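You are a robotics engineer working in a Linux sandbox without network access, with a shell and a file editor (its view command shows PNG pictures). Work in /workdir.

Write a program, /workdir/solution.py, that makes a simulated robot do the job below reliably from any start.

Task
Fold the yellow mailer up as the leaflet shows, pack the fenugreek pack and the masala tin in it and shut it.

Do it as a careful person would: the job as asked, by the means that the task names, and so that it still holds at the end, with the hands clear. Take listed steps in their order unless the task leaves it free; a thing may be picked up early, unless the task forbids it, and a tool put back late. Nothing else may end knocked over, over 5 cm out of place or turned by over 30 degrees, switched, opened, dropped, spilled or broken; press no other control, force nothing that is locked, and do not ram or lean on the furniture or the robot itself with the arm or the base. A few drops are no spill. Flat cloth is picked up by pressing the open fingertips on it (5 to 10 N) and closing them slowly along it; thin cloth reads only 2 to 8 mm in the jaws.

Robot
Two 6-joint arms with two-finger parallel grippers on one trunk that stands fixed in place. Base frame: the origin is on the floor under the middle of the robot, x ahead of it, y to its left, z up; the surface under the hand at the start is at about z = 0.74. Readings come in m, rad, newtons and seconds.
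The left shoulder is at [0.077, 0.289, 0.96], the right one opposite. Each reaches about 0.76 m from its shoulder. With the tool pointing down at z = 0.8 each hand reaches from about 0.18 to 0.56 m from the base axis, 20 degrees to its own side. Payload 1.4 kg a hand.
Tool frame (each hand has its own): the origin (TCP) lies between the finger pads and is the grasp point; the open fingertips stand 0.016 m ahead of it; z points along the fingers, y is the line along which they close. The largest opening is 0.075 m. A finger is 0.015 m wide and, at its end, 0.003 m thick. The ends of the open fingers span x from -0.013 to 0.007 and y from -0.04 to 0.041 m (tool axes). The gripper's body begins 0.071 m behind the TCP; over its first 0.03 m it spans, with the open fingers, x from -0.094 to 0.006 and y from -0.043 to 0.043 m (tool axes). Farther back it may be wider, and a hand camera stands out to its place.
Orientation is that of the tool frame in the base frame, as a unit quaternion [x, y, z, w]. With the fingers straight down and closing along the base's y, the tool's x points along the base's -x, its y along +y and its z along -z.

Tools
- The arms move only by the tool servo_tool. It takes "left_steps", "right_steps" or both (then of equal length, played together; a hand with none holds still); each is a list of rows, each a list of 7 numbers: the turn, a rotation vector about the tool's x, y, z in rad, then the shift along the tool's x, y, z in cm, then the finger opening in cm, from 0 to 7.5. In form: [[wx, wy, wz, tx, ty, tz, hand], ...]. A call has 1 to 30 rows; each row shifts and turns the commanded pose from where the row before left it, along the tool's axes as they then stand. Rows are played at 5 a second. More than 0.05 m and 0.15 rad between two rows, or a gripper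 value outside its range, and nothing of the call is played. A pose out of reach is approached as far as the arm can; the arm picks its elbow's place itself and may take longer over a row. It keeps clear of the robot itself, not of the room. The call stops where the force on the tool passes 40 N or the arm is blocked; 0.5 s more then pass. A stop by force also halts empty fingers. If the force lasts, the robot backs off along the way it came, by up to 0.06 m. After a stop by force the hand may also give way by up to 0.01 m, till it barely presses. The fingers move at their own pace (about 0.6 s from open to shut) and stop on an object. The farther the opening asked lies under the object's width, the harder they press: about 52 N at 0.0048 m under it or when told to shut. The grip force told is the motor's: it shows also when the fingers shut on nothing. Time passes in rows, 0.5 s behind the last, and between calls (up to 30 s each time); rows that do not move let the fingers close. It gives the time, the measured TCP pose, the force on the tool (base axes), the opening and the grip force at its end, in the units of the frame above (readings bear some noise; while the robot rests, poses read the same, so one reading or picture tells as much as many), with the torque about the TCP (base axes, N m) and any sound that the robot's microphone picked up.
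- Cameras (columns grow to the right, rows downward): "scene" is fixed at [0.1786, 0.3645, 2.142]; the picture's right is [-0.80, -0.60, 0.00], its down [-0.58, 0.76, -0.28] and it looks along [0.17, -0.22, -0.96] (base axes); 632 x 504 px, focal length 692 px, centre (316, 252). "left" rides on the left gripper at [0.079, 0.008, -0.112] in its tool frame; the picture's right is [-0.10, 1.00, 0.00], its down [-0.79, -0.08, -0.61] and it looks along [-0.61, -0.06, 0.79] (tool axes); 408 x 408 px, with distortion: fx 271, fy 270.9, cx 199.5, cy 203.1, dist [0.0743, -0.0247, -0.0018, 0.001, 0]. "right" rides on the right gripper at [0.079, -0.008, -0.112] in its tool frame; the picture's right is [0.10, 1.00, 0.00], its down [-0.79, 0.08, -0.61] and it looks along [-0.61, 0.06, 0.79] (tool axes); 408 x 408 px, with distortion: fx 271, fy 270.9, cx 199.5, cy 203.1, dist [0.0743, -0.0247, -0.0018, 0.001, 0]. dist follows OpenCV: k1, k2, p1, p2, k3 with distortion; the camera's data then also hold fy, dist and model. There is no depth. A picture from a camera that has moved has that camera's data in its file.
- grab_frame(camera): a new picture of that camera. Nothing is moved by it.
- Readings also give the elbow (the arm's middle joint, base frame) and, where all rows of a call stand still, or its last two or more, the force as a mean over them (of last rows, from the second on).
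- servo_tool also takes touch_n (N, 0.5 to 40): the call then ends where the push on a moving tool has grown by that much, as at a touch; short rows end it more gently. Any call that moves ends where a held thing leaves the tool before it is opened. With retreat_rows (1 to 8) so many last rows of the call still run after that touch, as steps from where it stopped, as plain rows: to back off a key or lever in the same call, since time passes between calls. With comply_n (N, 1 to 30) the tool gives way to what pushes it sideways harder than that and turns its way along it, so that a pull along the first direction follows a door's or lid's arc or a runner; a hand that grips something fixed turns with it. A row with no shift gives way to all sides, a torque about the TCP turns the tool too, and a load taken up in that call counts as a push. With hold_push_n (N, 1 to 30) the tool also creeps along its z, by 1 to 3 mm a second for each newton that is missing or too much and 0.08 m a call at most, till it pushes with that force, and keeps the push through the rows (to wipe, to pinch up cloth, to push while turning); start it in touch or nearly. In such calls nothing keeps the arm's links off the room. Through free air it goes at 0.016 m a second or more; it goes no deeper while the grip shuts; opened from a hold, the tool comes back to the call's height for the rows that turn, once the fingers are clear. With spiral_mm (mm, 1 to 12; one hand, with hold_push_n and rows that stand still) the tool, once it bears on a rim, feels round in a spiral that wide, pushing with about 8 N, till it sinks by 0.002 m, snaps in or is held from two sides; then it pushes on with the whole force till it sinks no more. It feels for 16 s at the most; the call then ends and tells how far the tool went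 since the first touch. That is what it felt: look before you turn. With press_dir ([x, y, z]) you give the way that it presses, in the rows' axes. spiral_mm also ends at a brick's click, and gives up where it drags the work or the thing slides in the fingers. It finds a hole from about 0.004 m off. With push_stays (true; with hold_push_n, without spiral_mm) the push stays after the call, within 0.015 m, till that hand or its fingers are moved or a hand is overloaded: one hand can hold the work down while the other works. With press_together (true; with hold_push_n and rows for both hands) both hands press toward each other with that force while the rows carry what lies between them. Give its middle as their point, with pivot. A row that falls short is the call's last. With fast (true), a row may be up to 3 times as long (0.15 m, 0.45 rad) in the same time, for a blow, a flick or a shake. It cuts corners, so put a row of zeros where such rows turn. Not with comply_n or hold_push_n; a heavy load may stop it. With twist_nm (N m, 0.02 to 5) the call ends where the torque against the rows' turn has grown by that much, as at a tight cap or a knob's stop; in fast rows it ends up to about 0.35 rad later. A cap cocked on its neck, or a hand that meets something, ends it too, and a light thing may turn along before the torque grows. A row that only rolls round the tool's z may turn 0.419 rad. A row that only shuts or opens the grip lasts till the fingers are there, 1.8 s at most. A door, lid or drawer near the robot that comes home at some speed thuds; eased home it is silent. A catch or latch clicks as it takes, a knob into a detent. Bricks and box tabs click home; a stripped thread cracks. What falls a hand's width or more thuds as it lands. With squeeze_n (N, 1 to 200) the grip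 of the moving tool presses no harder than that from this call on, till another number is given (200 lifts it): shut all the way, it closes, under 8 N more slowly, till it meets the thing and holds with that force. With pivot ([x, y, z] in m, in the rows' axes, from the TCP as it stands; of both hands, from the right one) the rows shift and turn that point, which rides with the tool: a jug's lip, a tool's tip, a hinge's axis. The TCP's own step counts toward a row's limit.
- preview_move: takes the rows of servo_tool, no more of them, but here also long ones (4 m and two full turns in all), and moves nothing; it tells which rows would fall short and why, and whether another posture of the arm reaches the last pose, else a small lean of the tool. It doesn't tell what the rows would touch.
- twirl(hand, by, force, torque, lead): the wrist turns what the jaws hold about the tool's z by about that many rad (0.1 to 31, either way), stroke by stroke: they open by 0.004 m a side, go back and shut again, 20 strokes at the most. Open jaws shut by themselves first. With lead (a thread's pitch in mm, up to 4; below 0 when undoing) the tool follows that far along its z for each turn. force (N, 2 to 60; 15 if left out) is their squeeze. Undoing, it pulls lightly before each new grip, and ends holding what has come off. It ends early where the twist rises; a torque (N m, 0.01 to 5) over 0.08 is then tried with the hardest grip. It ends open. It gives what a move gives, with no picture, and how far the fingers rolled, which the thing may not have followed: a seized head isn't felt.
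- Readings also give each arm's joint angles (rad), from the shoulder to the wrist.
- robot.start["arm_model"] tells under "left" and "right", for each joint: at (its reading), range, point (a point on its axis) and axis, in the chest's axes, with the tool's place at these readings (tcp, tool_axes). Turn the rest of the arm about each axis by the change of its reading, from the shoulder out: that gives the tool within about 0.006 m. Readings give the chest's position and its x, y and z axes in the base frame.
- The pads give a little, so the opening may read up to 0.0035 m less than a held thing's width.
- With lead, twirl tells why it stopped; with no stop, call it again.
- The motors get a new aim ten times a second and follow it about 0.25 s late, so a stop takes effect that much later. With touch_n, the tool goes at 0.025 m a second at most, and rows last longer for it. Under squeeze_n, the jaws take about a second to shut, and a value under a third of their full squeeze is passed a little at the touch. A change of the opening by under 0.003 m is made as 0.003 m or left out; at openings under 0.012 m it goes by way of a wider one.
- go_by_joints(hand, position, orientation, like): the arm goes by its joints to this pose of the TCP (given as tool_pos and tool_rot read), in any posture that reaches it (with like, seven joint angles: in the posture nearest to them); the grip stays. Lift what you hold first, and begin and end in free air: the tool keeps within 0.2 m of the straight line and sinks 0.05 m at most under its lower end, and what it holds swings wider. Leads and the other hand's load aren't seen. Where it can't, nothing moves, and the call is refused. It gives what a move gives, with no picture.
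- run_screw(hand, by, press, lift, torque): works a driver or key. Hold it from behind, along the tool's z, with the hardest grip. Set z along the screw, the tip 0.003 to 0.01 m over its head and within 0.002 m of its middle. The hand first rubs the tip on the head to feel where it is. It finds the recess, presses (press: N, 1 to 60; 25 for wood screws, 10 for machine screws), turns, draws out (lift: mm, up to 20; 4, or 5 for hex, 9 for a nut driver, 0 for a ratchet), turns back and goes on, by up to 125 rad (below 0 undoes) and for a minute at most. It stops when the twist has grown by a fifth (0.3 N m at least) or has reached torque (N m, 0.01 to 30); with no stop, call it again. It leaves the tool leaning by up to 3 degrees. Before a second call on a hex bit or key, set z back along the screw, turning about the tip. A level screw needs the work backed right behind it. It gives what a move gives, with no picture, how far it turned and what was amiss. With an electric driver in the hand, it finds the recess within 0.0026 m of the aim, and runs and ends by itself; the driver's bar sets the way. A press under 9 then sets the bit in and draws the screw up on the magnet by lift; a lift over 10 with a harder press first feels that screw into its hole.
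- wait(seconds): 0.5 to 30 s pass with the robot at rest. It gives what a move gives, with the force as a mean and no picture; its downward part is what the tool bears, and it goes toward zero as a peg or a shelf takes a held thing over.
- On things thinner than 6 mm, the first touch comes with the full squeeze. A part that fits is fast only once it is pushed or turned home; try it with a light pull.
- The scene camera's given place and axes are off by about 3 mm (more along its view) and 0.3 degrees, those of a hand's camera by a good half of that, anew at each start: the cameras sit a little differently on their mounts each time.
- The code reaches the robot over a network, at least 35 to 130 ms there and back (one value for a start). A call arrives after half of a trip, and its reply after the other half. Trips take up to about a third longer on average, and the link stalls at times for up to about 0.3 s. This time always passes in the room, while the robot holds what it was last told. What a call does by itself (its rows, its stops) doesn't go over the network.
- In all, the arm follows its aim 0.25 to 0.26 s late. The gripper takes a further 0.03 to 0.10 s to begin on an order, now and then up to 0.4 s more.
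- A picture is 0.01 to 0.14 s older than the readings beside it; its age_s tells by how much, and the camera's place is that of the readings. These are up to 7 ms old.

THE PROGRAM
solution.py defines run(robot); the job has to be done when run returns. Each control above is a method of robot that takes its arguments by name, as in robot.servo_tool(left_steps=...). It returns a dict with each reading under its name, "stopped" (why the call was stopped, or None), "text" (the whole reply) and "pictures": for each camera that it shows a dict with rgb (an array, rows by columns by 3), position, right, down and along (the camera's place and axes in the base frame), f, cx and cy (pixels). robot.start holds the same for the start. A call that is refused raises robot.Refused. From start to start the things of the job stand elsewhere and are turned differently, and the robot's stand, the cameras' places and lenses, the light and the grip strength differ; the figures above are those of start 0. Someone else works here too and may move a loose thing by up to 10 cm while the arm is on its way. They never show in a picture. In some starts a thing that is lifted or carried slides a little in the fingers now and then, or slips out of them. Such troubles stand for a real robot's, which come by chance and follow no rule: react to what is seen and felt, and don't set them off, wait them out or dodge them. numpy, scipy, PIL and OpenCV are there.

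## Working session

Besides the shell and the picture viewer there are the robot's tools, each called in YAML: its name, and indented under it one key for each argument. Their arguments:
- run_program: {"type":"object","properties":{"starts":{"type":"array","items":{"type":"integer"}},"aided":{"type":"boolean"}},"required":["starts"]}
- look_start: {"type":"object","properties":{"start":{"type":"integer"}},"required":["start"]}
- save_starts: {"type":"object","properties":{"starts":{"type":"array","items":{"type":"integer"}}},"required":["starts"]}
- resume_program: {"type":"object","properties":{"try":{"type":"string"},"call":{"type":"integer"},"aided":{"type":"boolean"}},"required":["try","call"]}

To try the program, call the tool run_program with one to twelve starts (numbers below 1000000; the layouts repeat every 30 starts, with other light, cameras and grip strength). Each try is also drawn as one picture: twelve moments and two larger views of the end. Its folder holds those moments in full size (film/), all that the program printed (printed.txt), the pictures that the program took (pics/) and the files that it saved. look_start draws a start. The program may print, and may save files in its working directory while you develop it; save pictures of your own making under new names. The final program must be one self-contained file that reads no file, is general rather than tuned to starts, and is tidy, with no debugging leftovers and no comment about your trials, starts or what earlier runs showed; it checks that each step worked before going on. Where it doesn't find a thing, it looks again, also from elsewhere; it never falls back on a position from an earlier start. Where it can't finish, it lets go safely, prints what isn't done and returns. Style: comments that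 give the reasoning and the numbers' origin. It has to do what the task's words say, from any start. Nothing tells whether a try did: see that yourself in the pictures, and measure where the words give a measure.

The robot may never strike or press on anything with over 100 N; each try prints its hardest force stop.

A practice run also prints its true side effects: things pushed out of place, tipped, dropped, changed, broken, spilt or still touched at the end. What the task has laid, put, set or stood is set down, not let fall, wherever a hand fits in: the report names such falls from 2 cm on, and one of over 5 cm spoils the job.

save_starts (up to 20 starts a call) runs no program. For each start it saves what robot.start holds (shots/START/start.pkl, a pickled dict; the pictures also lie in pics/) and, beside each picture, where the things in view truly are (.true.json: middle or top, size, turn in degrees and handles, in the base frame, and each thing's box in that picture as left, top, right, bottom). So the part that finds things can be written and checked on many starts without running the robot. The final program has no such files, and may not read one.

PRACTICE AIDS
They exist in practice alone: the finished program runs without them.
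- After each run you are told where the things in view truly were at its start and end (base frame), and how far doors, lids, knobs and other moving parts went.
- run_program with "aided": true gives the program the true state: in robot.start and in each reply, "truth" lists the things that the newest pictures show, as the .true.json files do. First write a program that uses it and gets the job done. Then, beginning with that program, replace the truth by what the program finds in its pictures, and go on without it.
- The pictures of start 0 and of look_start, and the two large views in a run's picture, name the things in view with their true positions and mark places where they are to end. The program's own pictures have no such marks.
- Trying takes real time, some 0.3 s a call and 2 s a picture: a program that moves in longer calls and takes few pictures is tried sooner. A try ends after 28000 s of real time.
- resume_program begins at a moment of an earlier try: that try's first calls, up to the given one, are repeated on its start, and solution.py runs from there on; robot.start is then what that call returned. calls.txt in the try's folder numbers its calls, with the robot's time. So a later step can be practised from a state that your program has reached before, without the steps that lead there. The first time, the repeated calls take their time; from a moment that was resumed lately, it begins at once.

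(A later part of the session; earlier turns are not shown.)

```bash
cd /workdir; cat src/b_ways.py
```

```text
# ---------------------------------------------------------------- ways of using a hand on the box
class Trouble(Exception):
    """A step went wrong in a way that looking again and retrying may mend."""


class Slip(Trouble):
    """The robot has felt something leave the jaws."""


class Ways:
    """Alternatives for one hand.  Each is a few key poses in the floor's frame, one for each stage; a stage is
    (angles of the creases, jaw opening, panels that the fingers may touch)."""

    def __init__(self, options, stages, press=0):
        self.stages, self.press, self.barred = stages, press, None
        poses = np.array([o[0] for o in options]).reshape(max(len(options), 1), -1, 4, 4)
        room = np.min((poses[..., 2, :3] @ CORNERS.T).min(-1) + poses[..., 2, 3], axis=1, initial=99) - 6
        clouds = [cloud(stage[0]) for stage in stages]
        for i, (points, (_, opening, touching)) in enumerate(zip(clouds, stages) if options else ()):
            live = np.flatnonzero(room > 1)
            raised = points[:, 2] > 2
            free = ~np.isin(DOT_PANEL[raised], [INDEX[name] for name in touching])
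            for part in np.array_split(live, len(live) // 100 + 1):
                local = moved(inverse(poses[part, i % poses.shape[1]]), points[raised]).astype(np.float32)
                gap = np.minimum(body_gap(local).min(-1, initial=99) - 3,
                                 finger_gap(local[:, free], opening).min(-1, initial=99))
                room[part] = np.minimum(room[part], gap - HALF)
        keep = np.flatnonzero(room[:len(options)] > 1)
        if not len(keep):
            raise Trouble('the card leaves no room for the hand')
        self.poses, self.room = poses[keep], room[keep]
        self.merit = np.minimum(self.room, 12) / 12 - np.array([options[i][1] for i in keep])
        self.details = [options[i][2] for i in keep]
        self.trees = [cKDTree(points) for points in (clouds if poses.shape[1] > 1 else [np.vstack(clouds)])]

    def ranked(self, hand, box, ground, spare, most=100, some=slice(None)):
        """(score, index, joints) of the ways that this arm can follow with its links clear of the card, best first."""
        side, some = hand.side, np.arange(len(self.poses))[some]
        for key in (-1, 0):
            some = some[hand.roughly(box @ self.poses[some, key])[1] > spare]
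        some = some[trunk_gap(box @ self.poses[some, -1]) > 0]
        some = some[np.argsort(-self.merit[some])[:1500]]
        poses = box @ self.poses[some]
        q, margin = hand.roughly(poses)
        margin = np.minimum(margin, 0.08 + (trunk_gap(poses) - 5 - self.press * 0.7) / 120).min(-1)
        score = self.merit[some] + np.minimum(margin, 0.35) / 0.35
        good = (margin > spare) & (abs(np.diff(q, axis=1)).max((1, 2), initial=0) < 1.7)
        if self.barred and good.any():
            good &= ~self.barred(side, box)[some]
        if self.press:
            score -= np.maximum(softness(side, q[:, 0]) * 16 - 8, 0) / 10
            good &= moved(poses[:, 0], TIP + np.outer((-1, 1), Y) * self.stages[0][1] / 2)[..., 0].min(-1) > ground.edge + 12
        if not good.any():
            return []
        good = np.flatnonzero(good)[np.argsort(-score[good])[:most]]
        aimed = forward(side, q[good] - levers(side, q[good], TIP)[..., 2] * self.press / STIFFNESS)[0]
        good = good[(ground.above(moved(poses[good], HULL)).min((1, 2)) > 3) & (trunk_gap(aimed).min(-1) > 12)]
        links = moved(inverse(box), bones(forward(side, q[good])[1])[..., 8:, :])
        gap = np.min([tree.query(links[:, i], distance_upper_bound=LINK + 20)[0].min(-1)
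                      for i, tree in enumerate(self.trees)], 0) - LINK
        score[good] -= 0.9 * (np.maximum(20 - gap, 0) / 20) ** 2
        return [(score[i], some[i], q[i]) for i in sorted(good[gap > 0], key=lambda i: -score[i])]

    def hope(self, hand, box, ground, spare=0.13):
        """A quick guess at the best score, from a sample of the ways."""
        some = np.argsort(-self.merit)[::len(self.merit) // 100 + 1]
        return max((way[0] for way in self.ranked(hand, box, ground, spare, 25, some)), default=-9)


def pointing(along, across, tip):
    """Tool pose with the fingers along one direction, closing along another, the fingertip at a point."""
    return frame(np.array([np.cross(across, along), across, along]).T, tip) @ shift(-TIP)


def upright(heading, aside, ahead, tip=(0, 0, 0)):
    """Fingers down with the camera toward heading, then the wrist leaned toward +v (ahead) and +u (aside)."""
    lean = spin(Y, np.radians(aside)) @ spin(X, np.radians(-ahead))
    return pointing(lean @ -Z, lean @ (sin(heading), -cos(heading), 0), tip)


LEANS = [(a, b) for a in (-45, -30, -15, 0, 15, 30, 45) for b in (-40, -25, -10, 5, 20) if np.hypot(a, b) < 53]


def blend(a, b, part):
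    return {name: a.get(name, 0) * (1 - part) + b.get(name, 0) * part for name in {*a, *b}}


def between(path, part):
    """The creases' angles some part of the way along a list of states."""
    i = min(int(part * (len(path) - 1)), len(path) - 2)
    return blend(path[i], path[i + 1], part * (len(path) - 1) - i)


def keyed(keys, step):
    """The numbers of a table at one of its rows, or between two."""
    return [np.interp(step, range(len(keys)), column) for column in np.transpose(keys)]


class Bite:
    """Jaws from above across an ear of the back wall, to tilt it about the wall's crease.  The inner finger goes
    into the cut between ear and side wall."""
    MIDDLE, SPAN = 31.4, 55.8

    def __init__(self, along, camera, lean):
        self.along, self.camera, self.lean = along, X * camera, lean

    def pose(self, tilt, height=1):
        up, out = Z * cos(tilt) - Y * sin(tilt), Y * cos(tilt) + Z * sin(tilt)
        along = -up * cos(self.lean) - self.camera * sin(self.lean)
        across = np.cross(along, self.camera * cos(self.lean) - up * sin(self.lean))
        return pointing(along, across, (self.along, 61.5, height) + out * self.MIDDLE)


def bite_ways(angles, tilt):
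    touching = ('back wall', 'lid', 'left back ear', 'right back ear', 'left wing', 'right wing')
    bites = [Bite(along, camera, lean) for along in (-118, 118) for camera in (1, -1) for lean in (12, 18, 25, 33)]
    options = [([bite.pose(angle) for angle in (0, -9, tilt / 2, tilt)], abs(bite.lean - 16) / 80, bite) for bite in bites]
    return Ways(options, [(angles, 75, touching)] * 2 + [({**angles, 'floor': 0, 'back wall': angle}, Bite.SPAN, touching) for angle in (tilt / 2, tilt)], 20)


def grasps(name, depth):
    """Tool poses on the flat blank that pinch a panel about depth deep, across any stretch of its free edge."""
    for angle in range(0, 360, 15):
        along = np.array([cos(angle), sin(angle), 0])
        for point, normal in zip(*rim(OUTLINE[name], 16)):
            tip = point + along * depth
            before = point - np.outer((3, 12, 25), along)
            if normal @ along < -0.7 and outside(name, tip) < -12 and abs(tip[0]) < 68 and \
                    all((outside(other, before) > 1).all() for other in NAMES):
                for across in (Z, -Z):
                    yield pointing(along, across, tip), 0.5 * (1 + normal @ along)


def pinch_ways(name, path, entry=None, leave=3, depth=22):
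    """Pinch a panel and carry it through a list of states.  With entry, the open jaws come in as they would for that
    state, and shutting them bends the panel there from the first state."""
    i = INDEX[name]
    start = entry or path[0]
    parts = np.linspace(0, 1, 5)
    states = [between([start] + path[1:], part) for part in parts]
    frames = np.array([folded(state)[i] for state in states])
    first = folded(path[0])[i]
    options = []
    for grasp, cost in grasps(name, depth):
        near = frames[0] @ grasp
        near[:3, 3] += moved(first @ grasp, TIP - 10 * Z) - moved(near, TIP - 10 * Z)
        poses = [near @ shift(-(depth + 18) * Z), near, *(frames @ grasp)]
        options.append((poses, cost, grasp))
    return Ways(options, [(path[0], 44, ())] * 2 + [(state, 3, [name]) for state in states[:-1]] + [(states[-1], leave, [name])])


def pins(spots, opening=0):
    return lambda path: hold_ways(path, spots, opening)


def hold_ways(path, spots, opening=0):
    """One hand presses the blank on the table, at one of these (u, v, cost).  About one fingertip the blank can pivot;
    open jaws, which may lean only about the line of their tips, hold it twice as well."""
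    if opening:
        poses = [(upright(heading, 0, 0) @ turn(Y, lean, TIP), abs(lean) / 150) for heading in range(0, 360, 15) for lean in range(-48, 49, 8)]
    else:
        poses = [(upright(heading, *lean), np.hypot(*lean) / 150) for heading in range(0, 360, 30) for lean in LEANS]
    options = [([shift((u, v, HALF)) @ pose], cost + more, None) for u, v, cost in spots for pose, more in poses
               if abs(v) + abs(pose[1, 1]) * opening / 2 < 52 or not opening]
    touching = ['floor'] + [side + part for side in SIDES for part in WALL_PARTS] + ['back wall', 'lid'] * (spots[-1][1] > 62)
    return Ways(options, [(between(path, part), opening, touching) for part in np.linspace(1, 0, 11)], 16)


def grip_ways(path, upright_at=87):
    """One hand holds the box by its front wall, which it keeps upright."""
    first, *rest = [{**state, 'front wall': upright_at} for state in path]
    return pinch_ways('front wall', [path[0], *rest], first, leave=30)


FINGER_EDGES = np.array([(x, y, z) for z in np.arange(16, -40, -2.)
                         for x in (np.interp(z, FINGER[:, 0], FINGER[:, 1]), FINGER_BACK)
                         for y in (0, np.interp(z, FINGER[:, 0], FINGER[:, 2]))])
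SHUT_EDGES = np.vstack([FINGER_EDGES, FINGER_EDGES * (1, -1, 1)])


def behind(name, panel, spot, hand, edges=SHUT_EDGES, face=1):
    """The hand, turned as given, with its fingertip at a spot of a panel and then drawn back till it only just
    touches the panel's underside (face -1: its upper side)."""
    pose = shift(moved(panel, flat(spot))) @ hand
    local = moved(inverse(panel) @ pose, edges)
    depth = np.where(outside(name, local) < 0, face * local[..., 2], 0).max(-1) + HALF
    return shift(-face * depth[..., None] * panel[:3, 2]) @ pose


def moving(path):
    """The crease that a path turns the most."""
    return max(path[-1], key=lambda name: abs(path[-1][name] - path[0].get(name, 0)))


def facing(path):
    """1 where a path folds the card further, -1 where it opens it or tips it on its back."""
    name = moving(path)
    return -1 if name == 'floor' or path[-1][name] < path[0].get(name, 0) else 1


class Push:
    """Shut fingers push the card through a list of states, with a key for every 40 degrees.  spot: a panel and the
    (u, v) where they bear at first, and later.  The hand sways by (aside, ahead) degrees over the whole way."""

    def __init__(self, path, spot, hand, sway):
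        self.path, self.spot, self.hand, self.sway = path, spot, hand, sway
        self.keys = abs(path[-1][moving(path)] - path[0][moving(path)]) / 40

    def at(self, step):
        """Pose, opening, the panel's axes and state at a key, or between two."""
        part = min(step / self.keys, 1)
        name, first, later, state = self.spot[0], np.array(self.spot[1]), np.array(self.spot[-1]), between(self.path, part)
        hand, panel = turn(Y, self.sway[0] * part) @ turn(X, -self.sway[1] * part) @ self.hand, folded(state)[INDEX[name]]
        return behind(name, panel, first + (later - first) * min(4 * part, 1), hand, face=facing(self.path)), 0, panel[:3, :3], state


def push_ways(path, spots, touching=(), sways=((0, 0),), leans=LEANS):
    states = [between(path, part) for part in np.linspace(0, 1, 7)]
    all_hands = np.array([upright(heading, *lean) for heading in range(0, 360, 30) for lean in leans])
    options, face, (hinge, out, _) = [], facing(path), crease(moving(path))
    for spot in spots:
        name, (root, outward, _) = spot[0], crease(spot[0])
        panels = np.array([folded(state)[INDEX[name]] for state in states])
        normals = face * panels[:, :3, 2]
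        for sway, hands in product(sways, np.array_split(all_hands, 4)):
            push = Push(path, spot, hands, sway)
            poses = np.stack([push.at(step)[0] for step in np.linspace(0, push.keys, 7)], 1)
            # Fingers that have to move along their own length towards the wrist would only slide off the edge.
            slip = -(poses[..., :3, 2] * normals).sum(-1).min(1)
            # Where the shaft bears on the panel's edge instead of the tip on its face, the push has other levers.
            aloof = -(face * moved(inverse(panels) @ poses, TIP)[:, :3, 2]).min(1)
            local = moved(inverse(panels) @ poses, SHUT_EDGES)
            bearing = (outside(name, local) < 0) & (face * local[..., 2] > -HALF - 2)
            # Close to the crease it would take more force than the soft arm gives; but a wing or flap that is only to
            # pass the push on to the lid stays straight that way.
            lever = np.where(bearing, abs((local - hinge) @ out), 999)[:, 3:].min((1, 2)) / abs((flat(spot[-1]) - hinge) @ out)
            bend = np.where(bearing, (local - root) @ outward, 0).max((1, 2)) + 2 * abs(path[0][name])
            bend *= PANELS[name][0] == 'lid' and name != moving(path)
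            cost = (1 + poses[..., 2, 2].mean(1)) / 2 + np.maximum(slip - 0.3, 0) + np.maximum(aloof - 8, 0) / 12 \
                + 2 * np.maximum(0.75 - lever, 0) + np.maximum(bend - 25, 0) / 40 + np.hypot(*sway) / 300 \
                + 0.35 * (name.endswith('wing') and name != moving(path))
            # The fingers come in along their length, so far behind the card.
            for gap, more in ((16, 0), (9, 0.3)):
                clear = shift(-gap * normals[0]) @ poses[:, :1]
                way = np.concatenate([clear @ shift(-45 * Z), clear, poses], 1)
                good = (slip < 0.9) & (moved(way, TIP)[..., 2].min(1) > 2)
                options += [(way[i], cost[i] + more, Push(path, spot, hands[i], sway)) for i in np.flatnonzero(good)]
    names = {spot[0] for spot in spots}
    return Ways(options, [(path[0], 0, ()), (path[0], 0, names)] + [(state, 0, (*names, *touching)) for state in states])


class Roll:
    """The inner fingertip takes a side wall from the table up, over the top and down inside the box.  Pushed at its
    far end, the card gives at one crease after the other, from the floor outward, each time where the lever is
    longest.  On the way the jaws open, so that the outer finger backs the wall, and at the end they squeeze it."""
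    # Outer wall, wall top and inner wall (degrees); the fingertip's distance from the inner wall's crease; the hand's
    # lean; the outer finger's distance from the upright wall; the shift toward the front that keeps the hand off the
    # lid's wing.
    RAISE = [(8, 0, 0, 52, 48, 0, 0), (35, 3, 3, 48, 48, 0, 0), (65, 3, 3, 47, 48, 0, 0), (92, 5, 5, 46, 42, 0, 0)]
    OVER = [(40, 0, 0, 36, 44, 0, 20), (65, 3, 3, 36, 44, 0, 20), (91, 6, 5, 35, 40, 10, 20), (91, 22, 12, 33, 36, 22, 20),
            (91, 55, 14, 27, 28, 20, 20), (90, 75, 15, 22, 21, 14, 20), (90, 90, 16, 19, 16, 9, 20),
            (90, 90, 40, 28, 2, 3, 14), (90, 90, 66, 44, -8, 0, 4), (90, 70, 110, 44, -4, 0, 0), (90, 90, 90, 44, -14, 0, 0)]
    # A wall that has been rolled and has sprung back is stood up by the outer finger before the inner one comes down on
    # it.  For the first seven keys: the outer fingertip's distance from the floor's crease, the lean and the opening.
    AGAIN = [(50, 46, 72), (50, 41, 67), (50, 32, 60), (52, 24, 46), (52, 16, 36), (48, 9, 33), (44, 2, 30)]

    def __init__(self, keys, side, angles, along, heading, ahead):
        self.side, self.angles, self.heading, self.ahead = side, angles, heading, ahead
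        self.names = [side + part for part in WALL_PARTS]
        now = [angles.get(name, 0) for name in self.names]
        self.flat, self.again = now[0] < 12, keys is self.OVER and now[1] + now[2] > 50
        self.keys = np.array(keys, float)
        self.keys[:, -1] = along - self.keys[:, -1]
        if self.flat:
            self.keys[0, -1] = -28
        else:
            # Creases that were bent before keep what they have, and the fingertip starts a little behind the card.
            self.keys[:, :3] = np.maximum(self.keys[:, :3], np.minimum(now, 90))
            self.keys[0, 0] = now[0] - (8 if self.again else 5)

    def at(self, step):
        """Pose, opening, the inner wall's axes and state at a key, or between two."""
        *angles, reach, lean, spare, along = keyed(self.keys, step)
        state, sign = {**self.angles, **dict(zip(self.names, angles))}, SIGN[self.side]
        panels = dict(zip(NAMES, folded(state)))
        if self.again and step < len(self.AGAIN):
            reach, lean, opening = keyed(self.AGAIN, step)
            name, spot, finger = self.names[0], (sign * (103.2 + reach), along), sign
        else:
            name, spot, finger = self.names[2], (sign * (173 + reach), along), -sign
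            tip = moved(panels[name], (*spot, -HALF))
            across = 104.7 + spare - sign * tip[0]
            opening = np.clip(across / cos(lean) if lean > 0 else across * cos(lean) - (64.6 - tip[2]) * sin(lean), 0, 72)
        hand = upright(self.heading, sign * lean, self.ahead)
        mirror = np.array([1, np.sign(hand[0, 1]) * finger, 1])
        gap = Y * mirror * opening / 2
        edges = FINGER_EDGES * mirror + gap if opening else SHUT_EDGES
        return behind(name, panels[name], spot, hand @ shift(-gap), edges), opening, panels[self.names[2]][:3, :3], state


def roll_ways(keys, side, angles):
    options, touching = [], [side + part for part in (*WALL_PARTS, ' front ear', ' back ear')]
    for along in (-24, -16, -8, 0, 12, 24):
        for heading in (-90,) if keys is Roll.OVER else range(0, 360, 30):
            for ahead in (-38, -31, -24, -15, -5, 5):
                roll = Roll(keys, side, angles, along, heading, ahead)
                stops = [roll.at(i) for i in range(len(keys))]
                outset = shift((22 * SIGN[side], 0, 0) * np.array(roll.flat)) @ stops[0][0] @ shift(-35 * Z)
                options.append(([outset] + [stop[0] for stop in stops], abs(along) / 80 + abs(ahead) / 150
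                                + 0.5 * (keys is Roll.OVER and along < -8), roll))
    return Ways(options, [(angles, stops[0][1], touching)] + [(state, opening, touching) for _, opening, _, state in stops])


class Astride:
    """Open jaws astride the ridge between lid and flap.  Keys: the angles of lid and flap; the rear fingertip's
    distance from the ridge and its gap to the lid; the same for the front fingertip and the flap."""

    def __init__(self, keys, angles, along, heading, aside):
        self.keys, self.angles, self.along, self.hand = np.array(keys, float), angles, along, upright(heading, aside, 0)

    def at(self, step):
        """Pose, opening, the flap's axes and state at a key, or between two."""
        lid, flap, back, off_lid, down, off_flap = keyed(self.keys, step)
        state = {**self.angles, 'lid': lid, 'flap': flap}
        panels = folded(state)[[INDEX['lid'], INDEX['flap']]]
        rear, front = carried(panels, [0, 1], np.array([(self.along, 243 - back, -HALF - off_lid), (self.along, 243 + down, -HALF - off_flap)]))
        across = rear - front
        pose = shift((rear + front) / 2) @ frame(spin(X, np.arctan2(across[2], across[1]))) @ self.hand
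        return pose, np.linalg.norm(across), panels[1, :3, :3], state


def astride_ways(keys, angles):
    options = []
    for along in (-30, 0, 30):
        for heading in (0, 180):
            for aside in (-30, -20, -10, 0, 10, 20, 30):
                way = Astride(keys, angles, along, heading, aside)
                stops = [way.at(i) for i in range(len(keys))]
                options.append(([stops[0][0] @ shift(-25 * Z)] + [stop[0] for stop in stops], abs(along) / 80 + abs(aside) / 50, way))
    return Ways(options, [(angles, stops[0][1], ())] + [(state, opening, ('lid', 'flap', 'front wall')) for _, opening, _, state in stops])


def side_grip(size, lean, roll, flip):
    """Tool pose in an item's frame, whose origin is the middle of its underside: jaws across its width, with the
    lower fingertip 3 mm above the underside."""
    return upright(180 * flip, lean, roll, (0, 0, 3 + abs(sin(roll)) * size[1] / 2))


GRIPS = [(lean, flip) for lean in (-36, -24, -12, 0, 12, 24, 36) for flip in (0, 1)]


def place_ways(angles, size, rest):
    """Lower an item into the box on to this height, its length along the box's.  Set down on its front edge first, it
    lets the wrist keep farther from the lid."""
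    options = []
    for lean, flip in GRIPS:
        for v, tilt in ((-8, 0), (0, 0), (0, 6), (6, 6), (6, 12), (12, 12)):
            for yaw in (-8, 0, 8, 172, 180, 188):
                pose = shift((0, v, rest + sin(tilt) * size[1] / 2)) @ turn(X, tilt) @ turn(Z, yaw) @ side_grip(size, lean, 0, flip)
                poses = [shift((82 - rest) * part * Z) @ pose for part in (1, 0.5, 0)]
                options.append((poses, abs(lean) / 90 + abs(sin(yaw)) + tilt / 40, GRIPS.index((lean, flip))))
    return Ways(options, [(angles, size[1] + 8, ())] * 3)


CORE = np.array([(-44, 0, -130), (-44, 0, -80), (-22, 0, -30), (0, 0, 0), (30, 0, -120), (85, 0, -120.)])
GIRTH = np.r_[[52] * 15, [41] * 3, 48, 57, 47, 22, 22, 22]
APART = GIRTH[:, None] + GIRTH
APART[-len(CORE):, -len(CORE):] = -99
SKIN = np.vstack([BULK, finger_points(0), finger_points(60)])


def arms_gap(side, q, other_q):
    """Room between two arms, for all their postures.  The girths include the margin that the robot keeps."""
    pose, points = forward(side, q)
    other_pose, other_points = forward(other(side), other_q)
    mine = np.concatenate([bones(points), moved(pose, CORE)], -2)
    links = np.linalg.norm(mine[..., None, :] - np.vstack([bones(other_points), moved(other_pose, CORE)]), axis=-1) - APART
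    local = moved(inverse(pose), moved(other_pose, SKIN))
    return np.minimum(links.min((-1, -2)), np.minimum(body_gap(local), finger_gap(local, 0)).min(-1) - 10)


def other(side):
    return LEFT if side == RIGHT else RIGHT


def choose(hands, box, ground, work, hold=None, spare=0.08):
    """Best (score, side, way of working, way of holding) with the box there, or None."""
    best = None
    for side in SIDES:
        workers = work.ranked(hands[side], box, ground, spare)
        holders = hold.ranked(hands[other(side)], box, ground, spare) if hold and workers else []
        for score, i, q in workers[:8]:
            j = None
            if hold:
                if not holders:
                    break
                held = np.array([h[2][-1] for h in holders[:100]])
                gaps = np.min([arms_gap(other(side), held, at) for at in q], 0)
                total = np.array([h[0] for h in holders[:100]]) + np.minimum(gaps, 40) / 40 - 99 * (gaps < 13)
                score, j = score + total.max() - 3, holders[total.argmax()][1]
            if score > -50 and (best is None or score > best[0]):
                best = (score, side, i, j)
    return best
```

```bash
cd /workdir; cat dv.sh v.sh; cat dev/x_main.py dev/z_run.py; cat dev/d_aid.py | head -120; cat src/z_run.py; cat /tmp/base.py
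```

```text
cd /workdir; cat src/a_*.py src/b_*.py src/c_*.py src/d_*.py dev/d_aid.py src/e_*.py dev/z_run.py dev/x.py > solution.py
# v.sh run pattern starts... : condensed logs
r=$1; shift; for s in "$@"; do echo "#### $s"; grep -vE "settle|look|^plan|item seen" runs/${r}_start$s/out.txt | sed -E "s/\(the readings are.*//; s/; the commanded pose.*//; s/stopped in row [0-9]+ \((left|right) hand\): //; s/the force on the tool passed its limit at/LIMIT/" | grep -vE "${G:-^zzz}" | cut -c1-${W:-130} | head -${H:-60}; done
DRY={'back wall not lifted':{BACK:26},'front wall not lifted':{},'front wall not up':{},'lid not lifted':{},'lid in the way':{},
 'back wall not up':{BACK:88,'lid':2,'left back ear':-13,'right back ear':-13},'left front ear not in':{'left front ear':78,FRONT:70},'right front ear not in':{'right front ear':78},
 'left back ear not in':{'left back ear':82,BACK:76},'right back ear not in':{'right back ear':84,BACK:75},
 'right wall not lifted':{'right outer wall':50,FRONT:83},'left wall not lifted':{'left outer wall':50},
 'right wall not locked':{'right outer wall':90,'right wall top':90,'right inner wall':90,'right front ear':90,'right back ear':90},
 'left wall not locked':{BACK:89,FRONT:89,'left outer wall':90,'left wall top':90,'left inner wall':90,'left front ear':90,'left back ear':90},
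 PACK+' not packed':{},TIN+' not packed':{},'lid not shut':{},'flap not bent':{'flap':48,'lid':1},'left wing not folded':{'left wing':88},'right wing not folded':{'right wing':88},'flap not folded':{'flap':104,'lid':27}}
def attempt(g,what,act,i):
    g.loud=g.verbose or 'locked' in what or 'shut' in what
    if g.robot.last['t']>2700: raise RuntimeError('too long')
    act(i)
    if getattr(g,'dry',0): g.packed|={what[:-11]}; g.angles.update(DRY[what]); g.robot.ang.update(g.angles)
def wrap(name,f):
    old=getattr(Job,name)
    def new(g,*a):
        note('--',name,*[round(x) for x in a if not isinstance(x,list)]); old(g,*a)
        if getattr(g,'dry',0): g.angles.update(f(*a)); g.angles['floor']=g.angle(BACK)*(g.angle('floor')>0)*(name=='tip' or g.angle(BACK)<35); g.robot.ang.update(g.angles)
    setattr(Job,name,new)
wrap('tip',lambda to:{'floor':to}); wrap('raise_front',lambda to,k=0:{'floor':26,FRONT:.66*to-11}); wrap('lift_lid',lambda to,h:{'floor':0,BACK:.66*to-14})
Job.attempt=attempt; Job.verbose=False
def main(g):
    g.loud=False
    if g.robot.start['t']>1: return resumed(g)
    g.get_bearings()
    if getattr(g,'dry',0): g.box=lying(*find_blank(View(g.robot.start['pictures']['scene'],[Hand(h,g.robot.start) for h in SIDES]))[1])
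    stages=[g.raise_walls,g.fold_ears,g.lock_sides,g.fill,g.close][:1 if os.environ.get('W') else 9]
    for _ in range(2):
        try:
            while stages: stages[0](); del stages[0]
            return note('DONE')
        except Trouble as e:
            note('STAGE TROUBLE',e)
            with suppress(Trouble): g.back_off()
def run(robot):
    g=Job(Spy(robot))
    try: main(g)
    except Trouble as e: note('TROUBLE',e); g.keep()
    except Exception: note('CRASH',__import__('traceback').format_exc())
    finally: pickle.dump((robot.start,LOG),open('log.pkl','wb'))
# ---- development stand-in for the sight layer: box pose and angles from the truth
import sys,os,glob,pickle; sys.path.insert(0,'/workdir')
sys.path.insert(0,'/workdir/dev')
import card as _card, vis0 as _vis
np.set_printoptions(precision=1,suppress=True,linewidth=170)
_out=open('out.txt','w'); LOG=[]
def note(*a): print(*[x for x in a if x is not None],file=_out,flush=True)
def _short(n): return ''.join(w[0] for w in n.split()).upper()
def _old(n): return {'flap':'TF','floor':'B'}.get(n,_short(n.replace('wing','lid wing')))
class Spy:
    def __init__(s,robot): s.r=robot; s.start=robot.start; s.Refused=robot.Refused; s.n=0; s.ang={}; s.things={}; s.box=None; s.tilt=None; s.take(robot.start); s.last=robot.start
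    def take(s,r):
        for t in r.get('truth',[]):
            k=t['name'].replace('yellow mailer ','').replace('lid wing','wing').replace('tuck ',''); s.things[k]=t
            if 'now' in t: s.ang[k]=t['now']
            if k=='yellow mailer': s.tilt=t.get('tilt'); s.z=t['centre'][2]*1000; fl=s.ang['floor']=(s.tilt or 0)*((s.tilt or 0)>6); s.box=lying(t['centre'][0]*1000,t['centre'][1]*1000,t['yaw'])@shift((0,-61.5*(1-cos(fl)),0))
    def __getattr__(s,k):
        def call(**kw):
            r=getattr(s.r,k)(**kw); s.n+=1; s.take(r)
            if k=='grab_frame': LOG.append((s.n,kw['camera'],{a:b for a,b in s.last.items() if a!='pictures'},r,dict(s.ang),s.box))
            else:
                s.last=r; extra=[l for l in r['text'].split('\n') if not l.startswith(('t:','left_','right_','left joints','right joints','chest','stops so'))]
                if extra or r['stopped']: note(s.n,'!!',extra)
            return r
        return call
def dryview(st):
    pic=dict(st['pictures']['scene']); v=View(pic,[Hand(h,st) for h in SIDES]); box=lying(*find_blank(v)[1])
    m=cv2.dilate((v.seen<.5).astype(np.uint8),disc(6))>0; ring=v.pixels(moved(box,np.array([(-200,180,0),(200,180,0),(-160,290,0),(160,290,0),(-210,110,0),(210,110,0.)])))
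    pic['rgb']=pic['rgb'].copy(); pic['rgb'][m&(v.yellow<.4)]=np.median(sample(pic['rgb'],ring[None])[0],0)
    v=View(pic,[]); v.yellow=View(st['pictures']['scene'],[]).yellow; return v
class Sight(Watch):
    loud=True; said={}; off=None
    def keep(s):
        os.makedirs('st',exist_ok=True); d={k:v for k,v in s.__dict__.items() if k not in('robot','hands','ground')}
        if getattr(s,'dry',0): return
        if s.ground is not None and not os.path.exists('ground.pkl'+str(id(s.ground))): open('ground.pkl'+str(id(s.ground)),'w'); pickle.dump(s.ground.__dict__,open('st/ground.pkl','wb'))
        pickle.dump((d,{h:v.__dict__ for h,v in s.hands.items()},(s.robot.ang,s.robot.things)),open('st/%d.pkl'%s.robot.n,'wb'))
    def load(s,run,call,start='*'):
        d,hs,(a,t)=pickle.load(open(glob.glob('/workdir/runs/%03d_start%s'%(run,start))[0]+'/st/%d.pkl'%call,'rb')); s.__dict__.update(d)
        s.ground=Ground.__new__(Ground); s.ground.__dict__.update(pickle.load(open(glob.glob('/workdir/runs/%03d_start%s'%(run,start))[0]+'/st/ground.pkl','rb')))
        for h in hs: s.hands[h].__dict__.update(hs[h])
        s.clicks=0; s.robot.ang=dict(a); s.robot.things=t; s.robot.n=call; s.robot.box=s.box; s.robot.take(s.robot.start); s.said={}
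    def tell(s,P): z=-P[:3,2]; return '[%.0f %.0f %.0f h%.0f l%.0f,%.0f]'%(*moved(P,TIP),np.degrees(np.arctan2(P[1,0],P[0,0])),np.degrees(np.arcsin(z[0])),np.degrees(np.arcsin(z[1])))
    def news(s):
        r=s.robot; o=[]
        if r.box is None: return ''
        d=place_of(inverse(s.box)@shift(np.zeros(3) if s.off is None else s.off)@r.box)
        if abs(d).max()>3.5: o.append('B(%.0f %.0f %.0f)'%tuple(d))
        if getattr(r,'tilt',None): o.append('tilt%s'%r.tilt)
        ch={k:v for k,v in r.ang.items() if abs(v-s.said.get(k,0))>1.5}; s.said={**s.said,**ch}
        return ' '.join(o+['%s=%.0f'%(_old(k),v) for k,v in ch.items()])
    fine=0; snap=()
    def move(s,hand,stops,*a,**k):
        if s.fine and len(stops)>4 and not getattr(s,'dry',0):
            for i in range(0,len(stops),s.fine):
                s.move(hand,stops[i:i+s.fine],*a,**{**k,'hold':0})
                for c in s.snap: s.robot.grab_frame(camera=hand.side if c=='w' else c)
            return
        try: super().move(hand,stops,*a,**k)
        finally:
            s.keep(); n=s.news()
            if (s.loud and not getattr(s,'dry',0)) or ('=' in n and not getattr(s,'quiet',0)): note(s.robot.n,hand.side[0],'%.0f %.0f %.0f'%tuple(moved(s.at(hand),TIP)),'F %.0f %.0f %.0f'%tuple(hand.force@s.box[:3,:3]),'w%.0f'%hand.width,n)
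    def travel(s,hand,*a,**k): n=s.robot.n; super().travel(hand,*a,**k); s.keep()
    def route(s,hand,end,opening):
        try:
            t=__import__('time').process_time(); w=super().route(hand,end,opening); t=__import__('time').process_time()-t
            if t>2 or len(w)>4: note(' route legs',len(w),'%.1f s'%t)
            return w
        except Trouble:
            th=moved(s.box,cloud(s.angles)); th=th[th[:,2]>TABLE+4]
            for q,w in((hand.goal,hand.opening),(end,opening)):
                P,pt=hand.placed(q); loc=moved(inverse(P),th)
                note(' route',s.tell(inverse(s.box)@P),'room %.0f body %.0f finger %.0f links %.0f trunk %.0f joint %.0f arms %.0f'%(s.room(hand,q[None],cKDTree(th),np.array([w]))[0],body_gap(loc).min(),finger_gap(loc,w).min(),cKDTree(th).query(bones(pt)[6:])[0].min()-40,trunk_gap(P)+15,np.minimum(q-LOW,HIGH-q).min()*300,arms_gap(hand.side,q,s.hands[other(hand.side)].q)))
            raise
    def wait(s,t):
        super().wait(t); s.keep(); n=s.news()
        if '=' in n: note(s.robot.n,'wait',n)
    def view(s,camera):
        if getattr(s,'dry',0): return dryview(s.robot.start) if camera=='scene' else None
        v=super().view(camera); LOG[-1]+=({h:dict(x.__dict__) for h,x in s.hands.items()},s.box,dict(s.angles)); return v
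    def wrong(s):
        r=s.robot
        if not r.ang: return ' '.join('%s~%.0f'%(_old(k),v) for k,v in s.angles.items() if abs(v-s.known0.get(k,0))>4)
        return ' '.join('!%s~%.0f/%.0f'%(_old(k),v,r.ang.get(k,0)) for k,v in s.angles.items() if abs(v-r.ang.get(k,0))>7 and not(k.endswith(WALL_PARTS[1:]) and s.locked(k.split()[0])))
    def survey(s,least=.5):
        if getattr(s,'dry',0):
            s.angles={k:np.float64(v) for k,v in s.angles.items()}; s.loose=set(); s.robot.box=s.box; s.robot.ang.update(s.angles); f=True; note(s.robot.n,'==')
        else:
            s.known0=s.known; f=super().survey(least)
            if f and s.off is None and s.robot.box is not None: s.off=s.box[:3,3]-s.robot.box[:3,3]
            note(s.robot.n,'== t=%.0f'%s.robot.last['t'],place_of(s.box),'q%.0f'%(f.quality()*100) if f else 'NOFIT',s.news(),s.wrong(),*[n[0] for n in sorted(s.packed)])
        s.keep(); return f
    def truly(s,name):
        t=s.robot.things[name]; return shift(np.array(t['centre'])*1000-9*Z)@turn(Z,t['yaw'])
    def spot(s,name,camera,foot):
        if getattr(s,'dry',0): return s.truly(name)
        M=super().spot(name,camera,foot)
        if name in s.robot.things: note(' item seen',camera,M if M is None else place_of(inverse(s.truly(name))@M))
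        return M
    def take_stock(s,v):
        if v is not None: super().take_stock(v)
    def look(s,hand):
        if getattr(s,'dry',0): return
        a,b=inverse(s.box)@hand.pose(),s.box; f=super().look(hand); s.keep(); d=moved(s.at(hand),TIP)-moved(a,TIP)
        if f is None or f.quality()<.6 or abs(d).max()>6: note(s.robot.n,'look',hand.side[0],d,'q%.0f of %d'%(f.quality()*100,len(f.met)) if f else 'NOFIT')
    def play(s,hand,rows,*a,**k):
        super().play(hand,rows,*a,**k)
        if getattr(s,'hist',None) is not None: s.hist.append(((hand.goal-hand.q)@levers(hand.side,hand.q,TIP)@s.box[:3,:3]*1000).round().astype(int).tolist())
    def settle(s,hand,*a,**k):
        s.hist=[((hand.goal-hand.q)@levers(hand.side,hand.q,TIP)@s.box[:3,:3]*1000).round().astype(int).tolist()]; super().settle(hand,*a,**k)
        if len(s.hist)>2: note(s.robot.n,'settle',str(s.hist).replace(' ',''))
        s.hist=None
def which(g):
    from util import load
    p=[t for t in g.robot.start['truth'] if t['name']=='yellow mailer'][0]['centre'] if g.robot.start['truth'] else None
    return int(sys.argv[1]) if p is None else min(range(30),key=lambda s:min([np.linalg.norm(np.subtract(t['centre'],p)) for t in __import__('json').load(open(glob.glob('/workdir/shots/%d/pics/*scene.true.json'%s)[0]))['things'] if t['name']=='yellow mailer']+[9]))


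def run(robot):
    job = Job(robot)
    stages = [('finding the mailer', job.get_bearings), ('raising the front and back walls', job.raise_walls),
              ('folding the ears in', job.fold_ears), ('locking the side walls', job.lock_sides),
              ('packing the pack and the tin', job.fill), ('shutting the lid', job.close)]
    # Each stage starts from what the pictures show, so one that has given up can be begun again.
    for _ in range(3):
        try:
            while stages:
                stages[0][1]()
                del stages[0]
            print('The mailer is folded, packed and shut.')
            return
        except Trouble as trouble:
            print(f'Trouble in {stages[0][0]}: {trouble}')
            with suppress(Trouble):
                job.back_off()
    print('Not done:', '; '.join(what for what, _ in stages))
exec(open('/workdir/dev/lab.py').read())
def note(*a): print(*a)
Sight=Watch
exec(open('/workdir/src/e_job.py').read())
def tell(P): z=-P[:3,2]; return '[%.0f %.0f %.0f h%.0f l%.0f,%.0f]'%(*moved(P,TIP),np.degrees(np.arctan2(P[1,0],P[0,0])),np.degrees(np.arcsin(z[0])),np.degrees(np.arcsin(z[1])))
def job(run,start,call):
    fs=sorted(int(os.path.basename(f)[:-4]) for f in glob.glob('/workdir/runs/%03d_start%d/st/[0-9]*.pkl'%(run,start))); call=max(c for c in fs if c<=call)
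    d,H,a,box,t=state(run,start,call)
    g=Job.__new__(Job); g.__dict__.update(d); g.hands=H; g.ground=Ground.__new__(Ground); g.ground.__dict__.update(pickle.load(open('/workdir/runs/%03d_start%d/st/ground.pkl'%(run,start),'rb'))); g.tell=tell; g.truth=t
    return g
```

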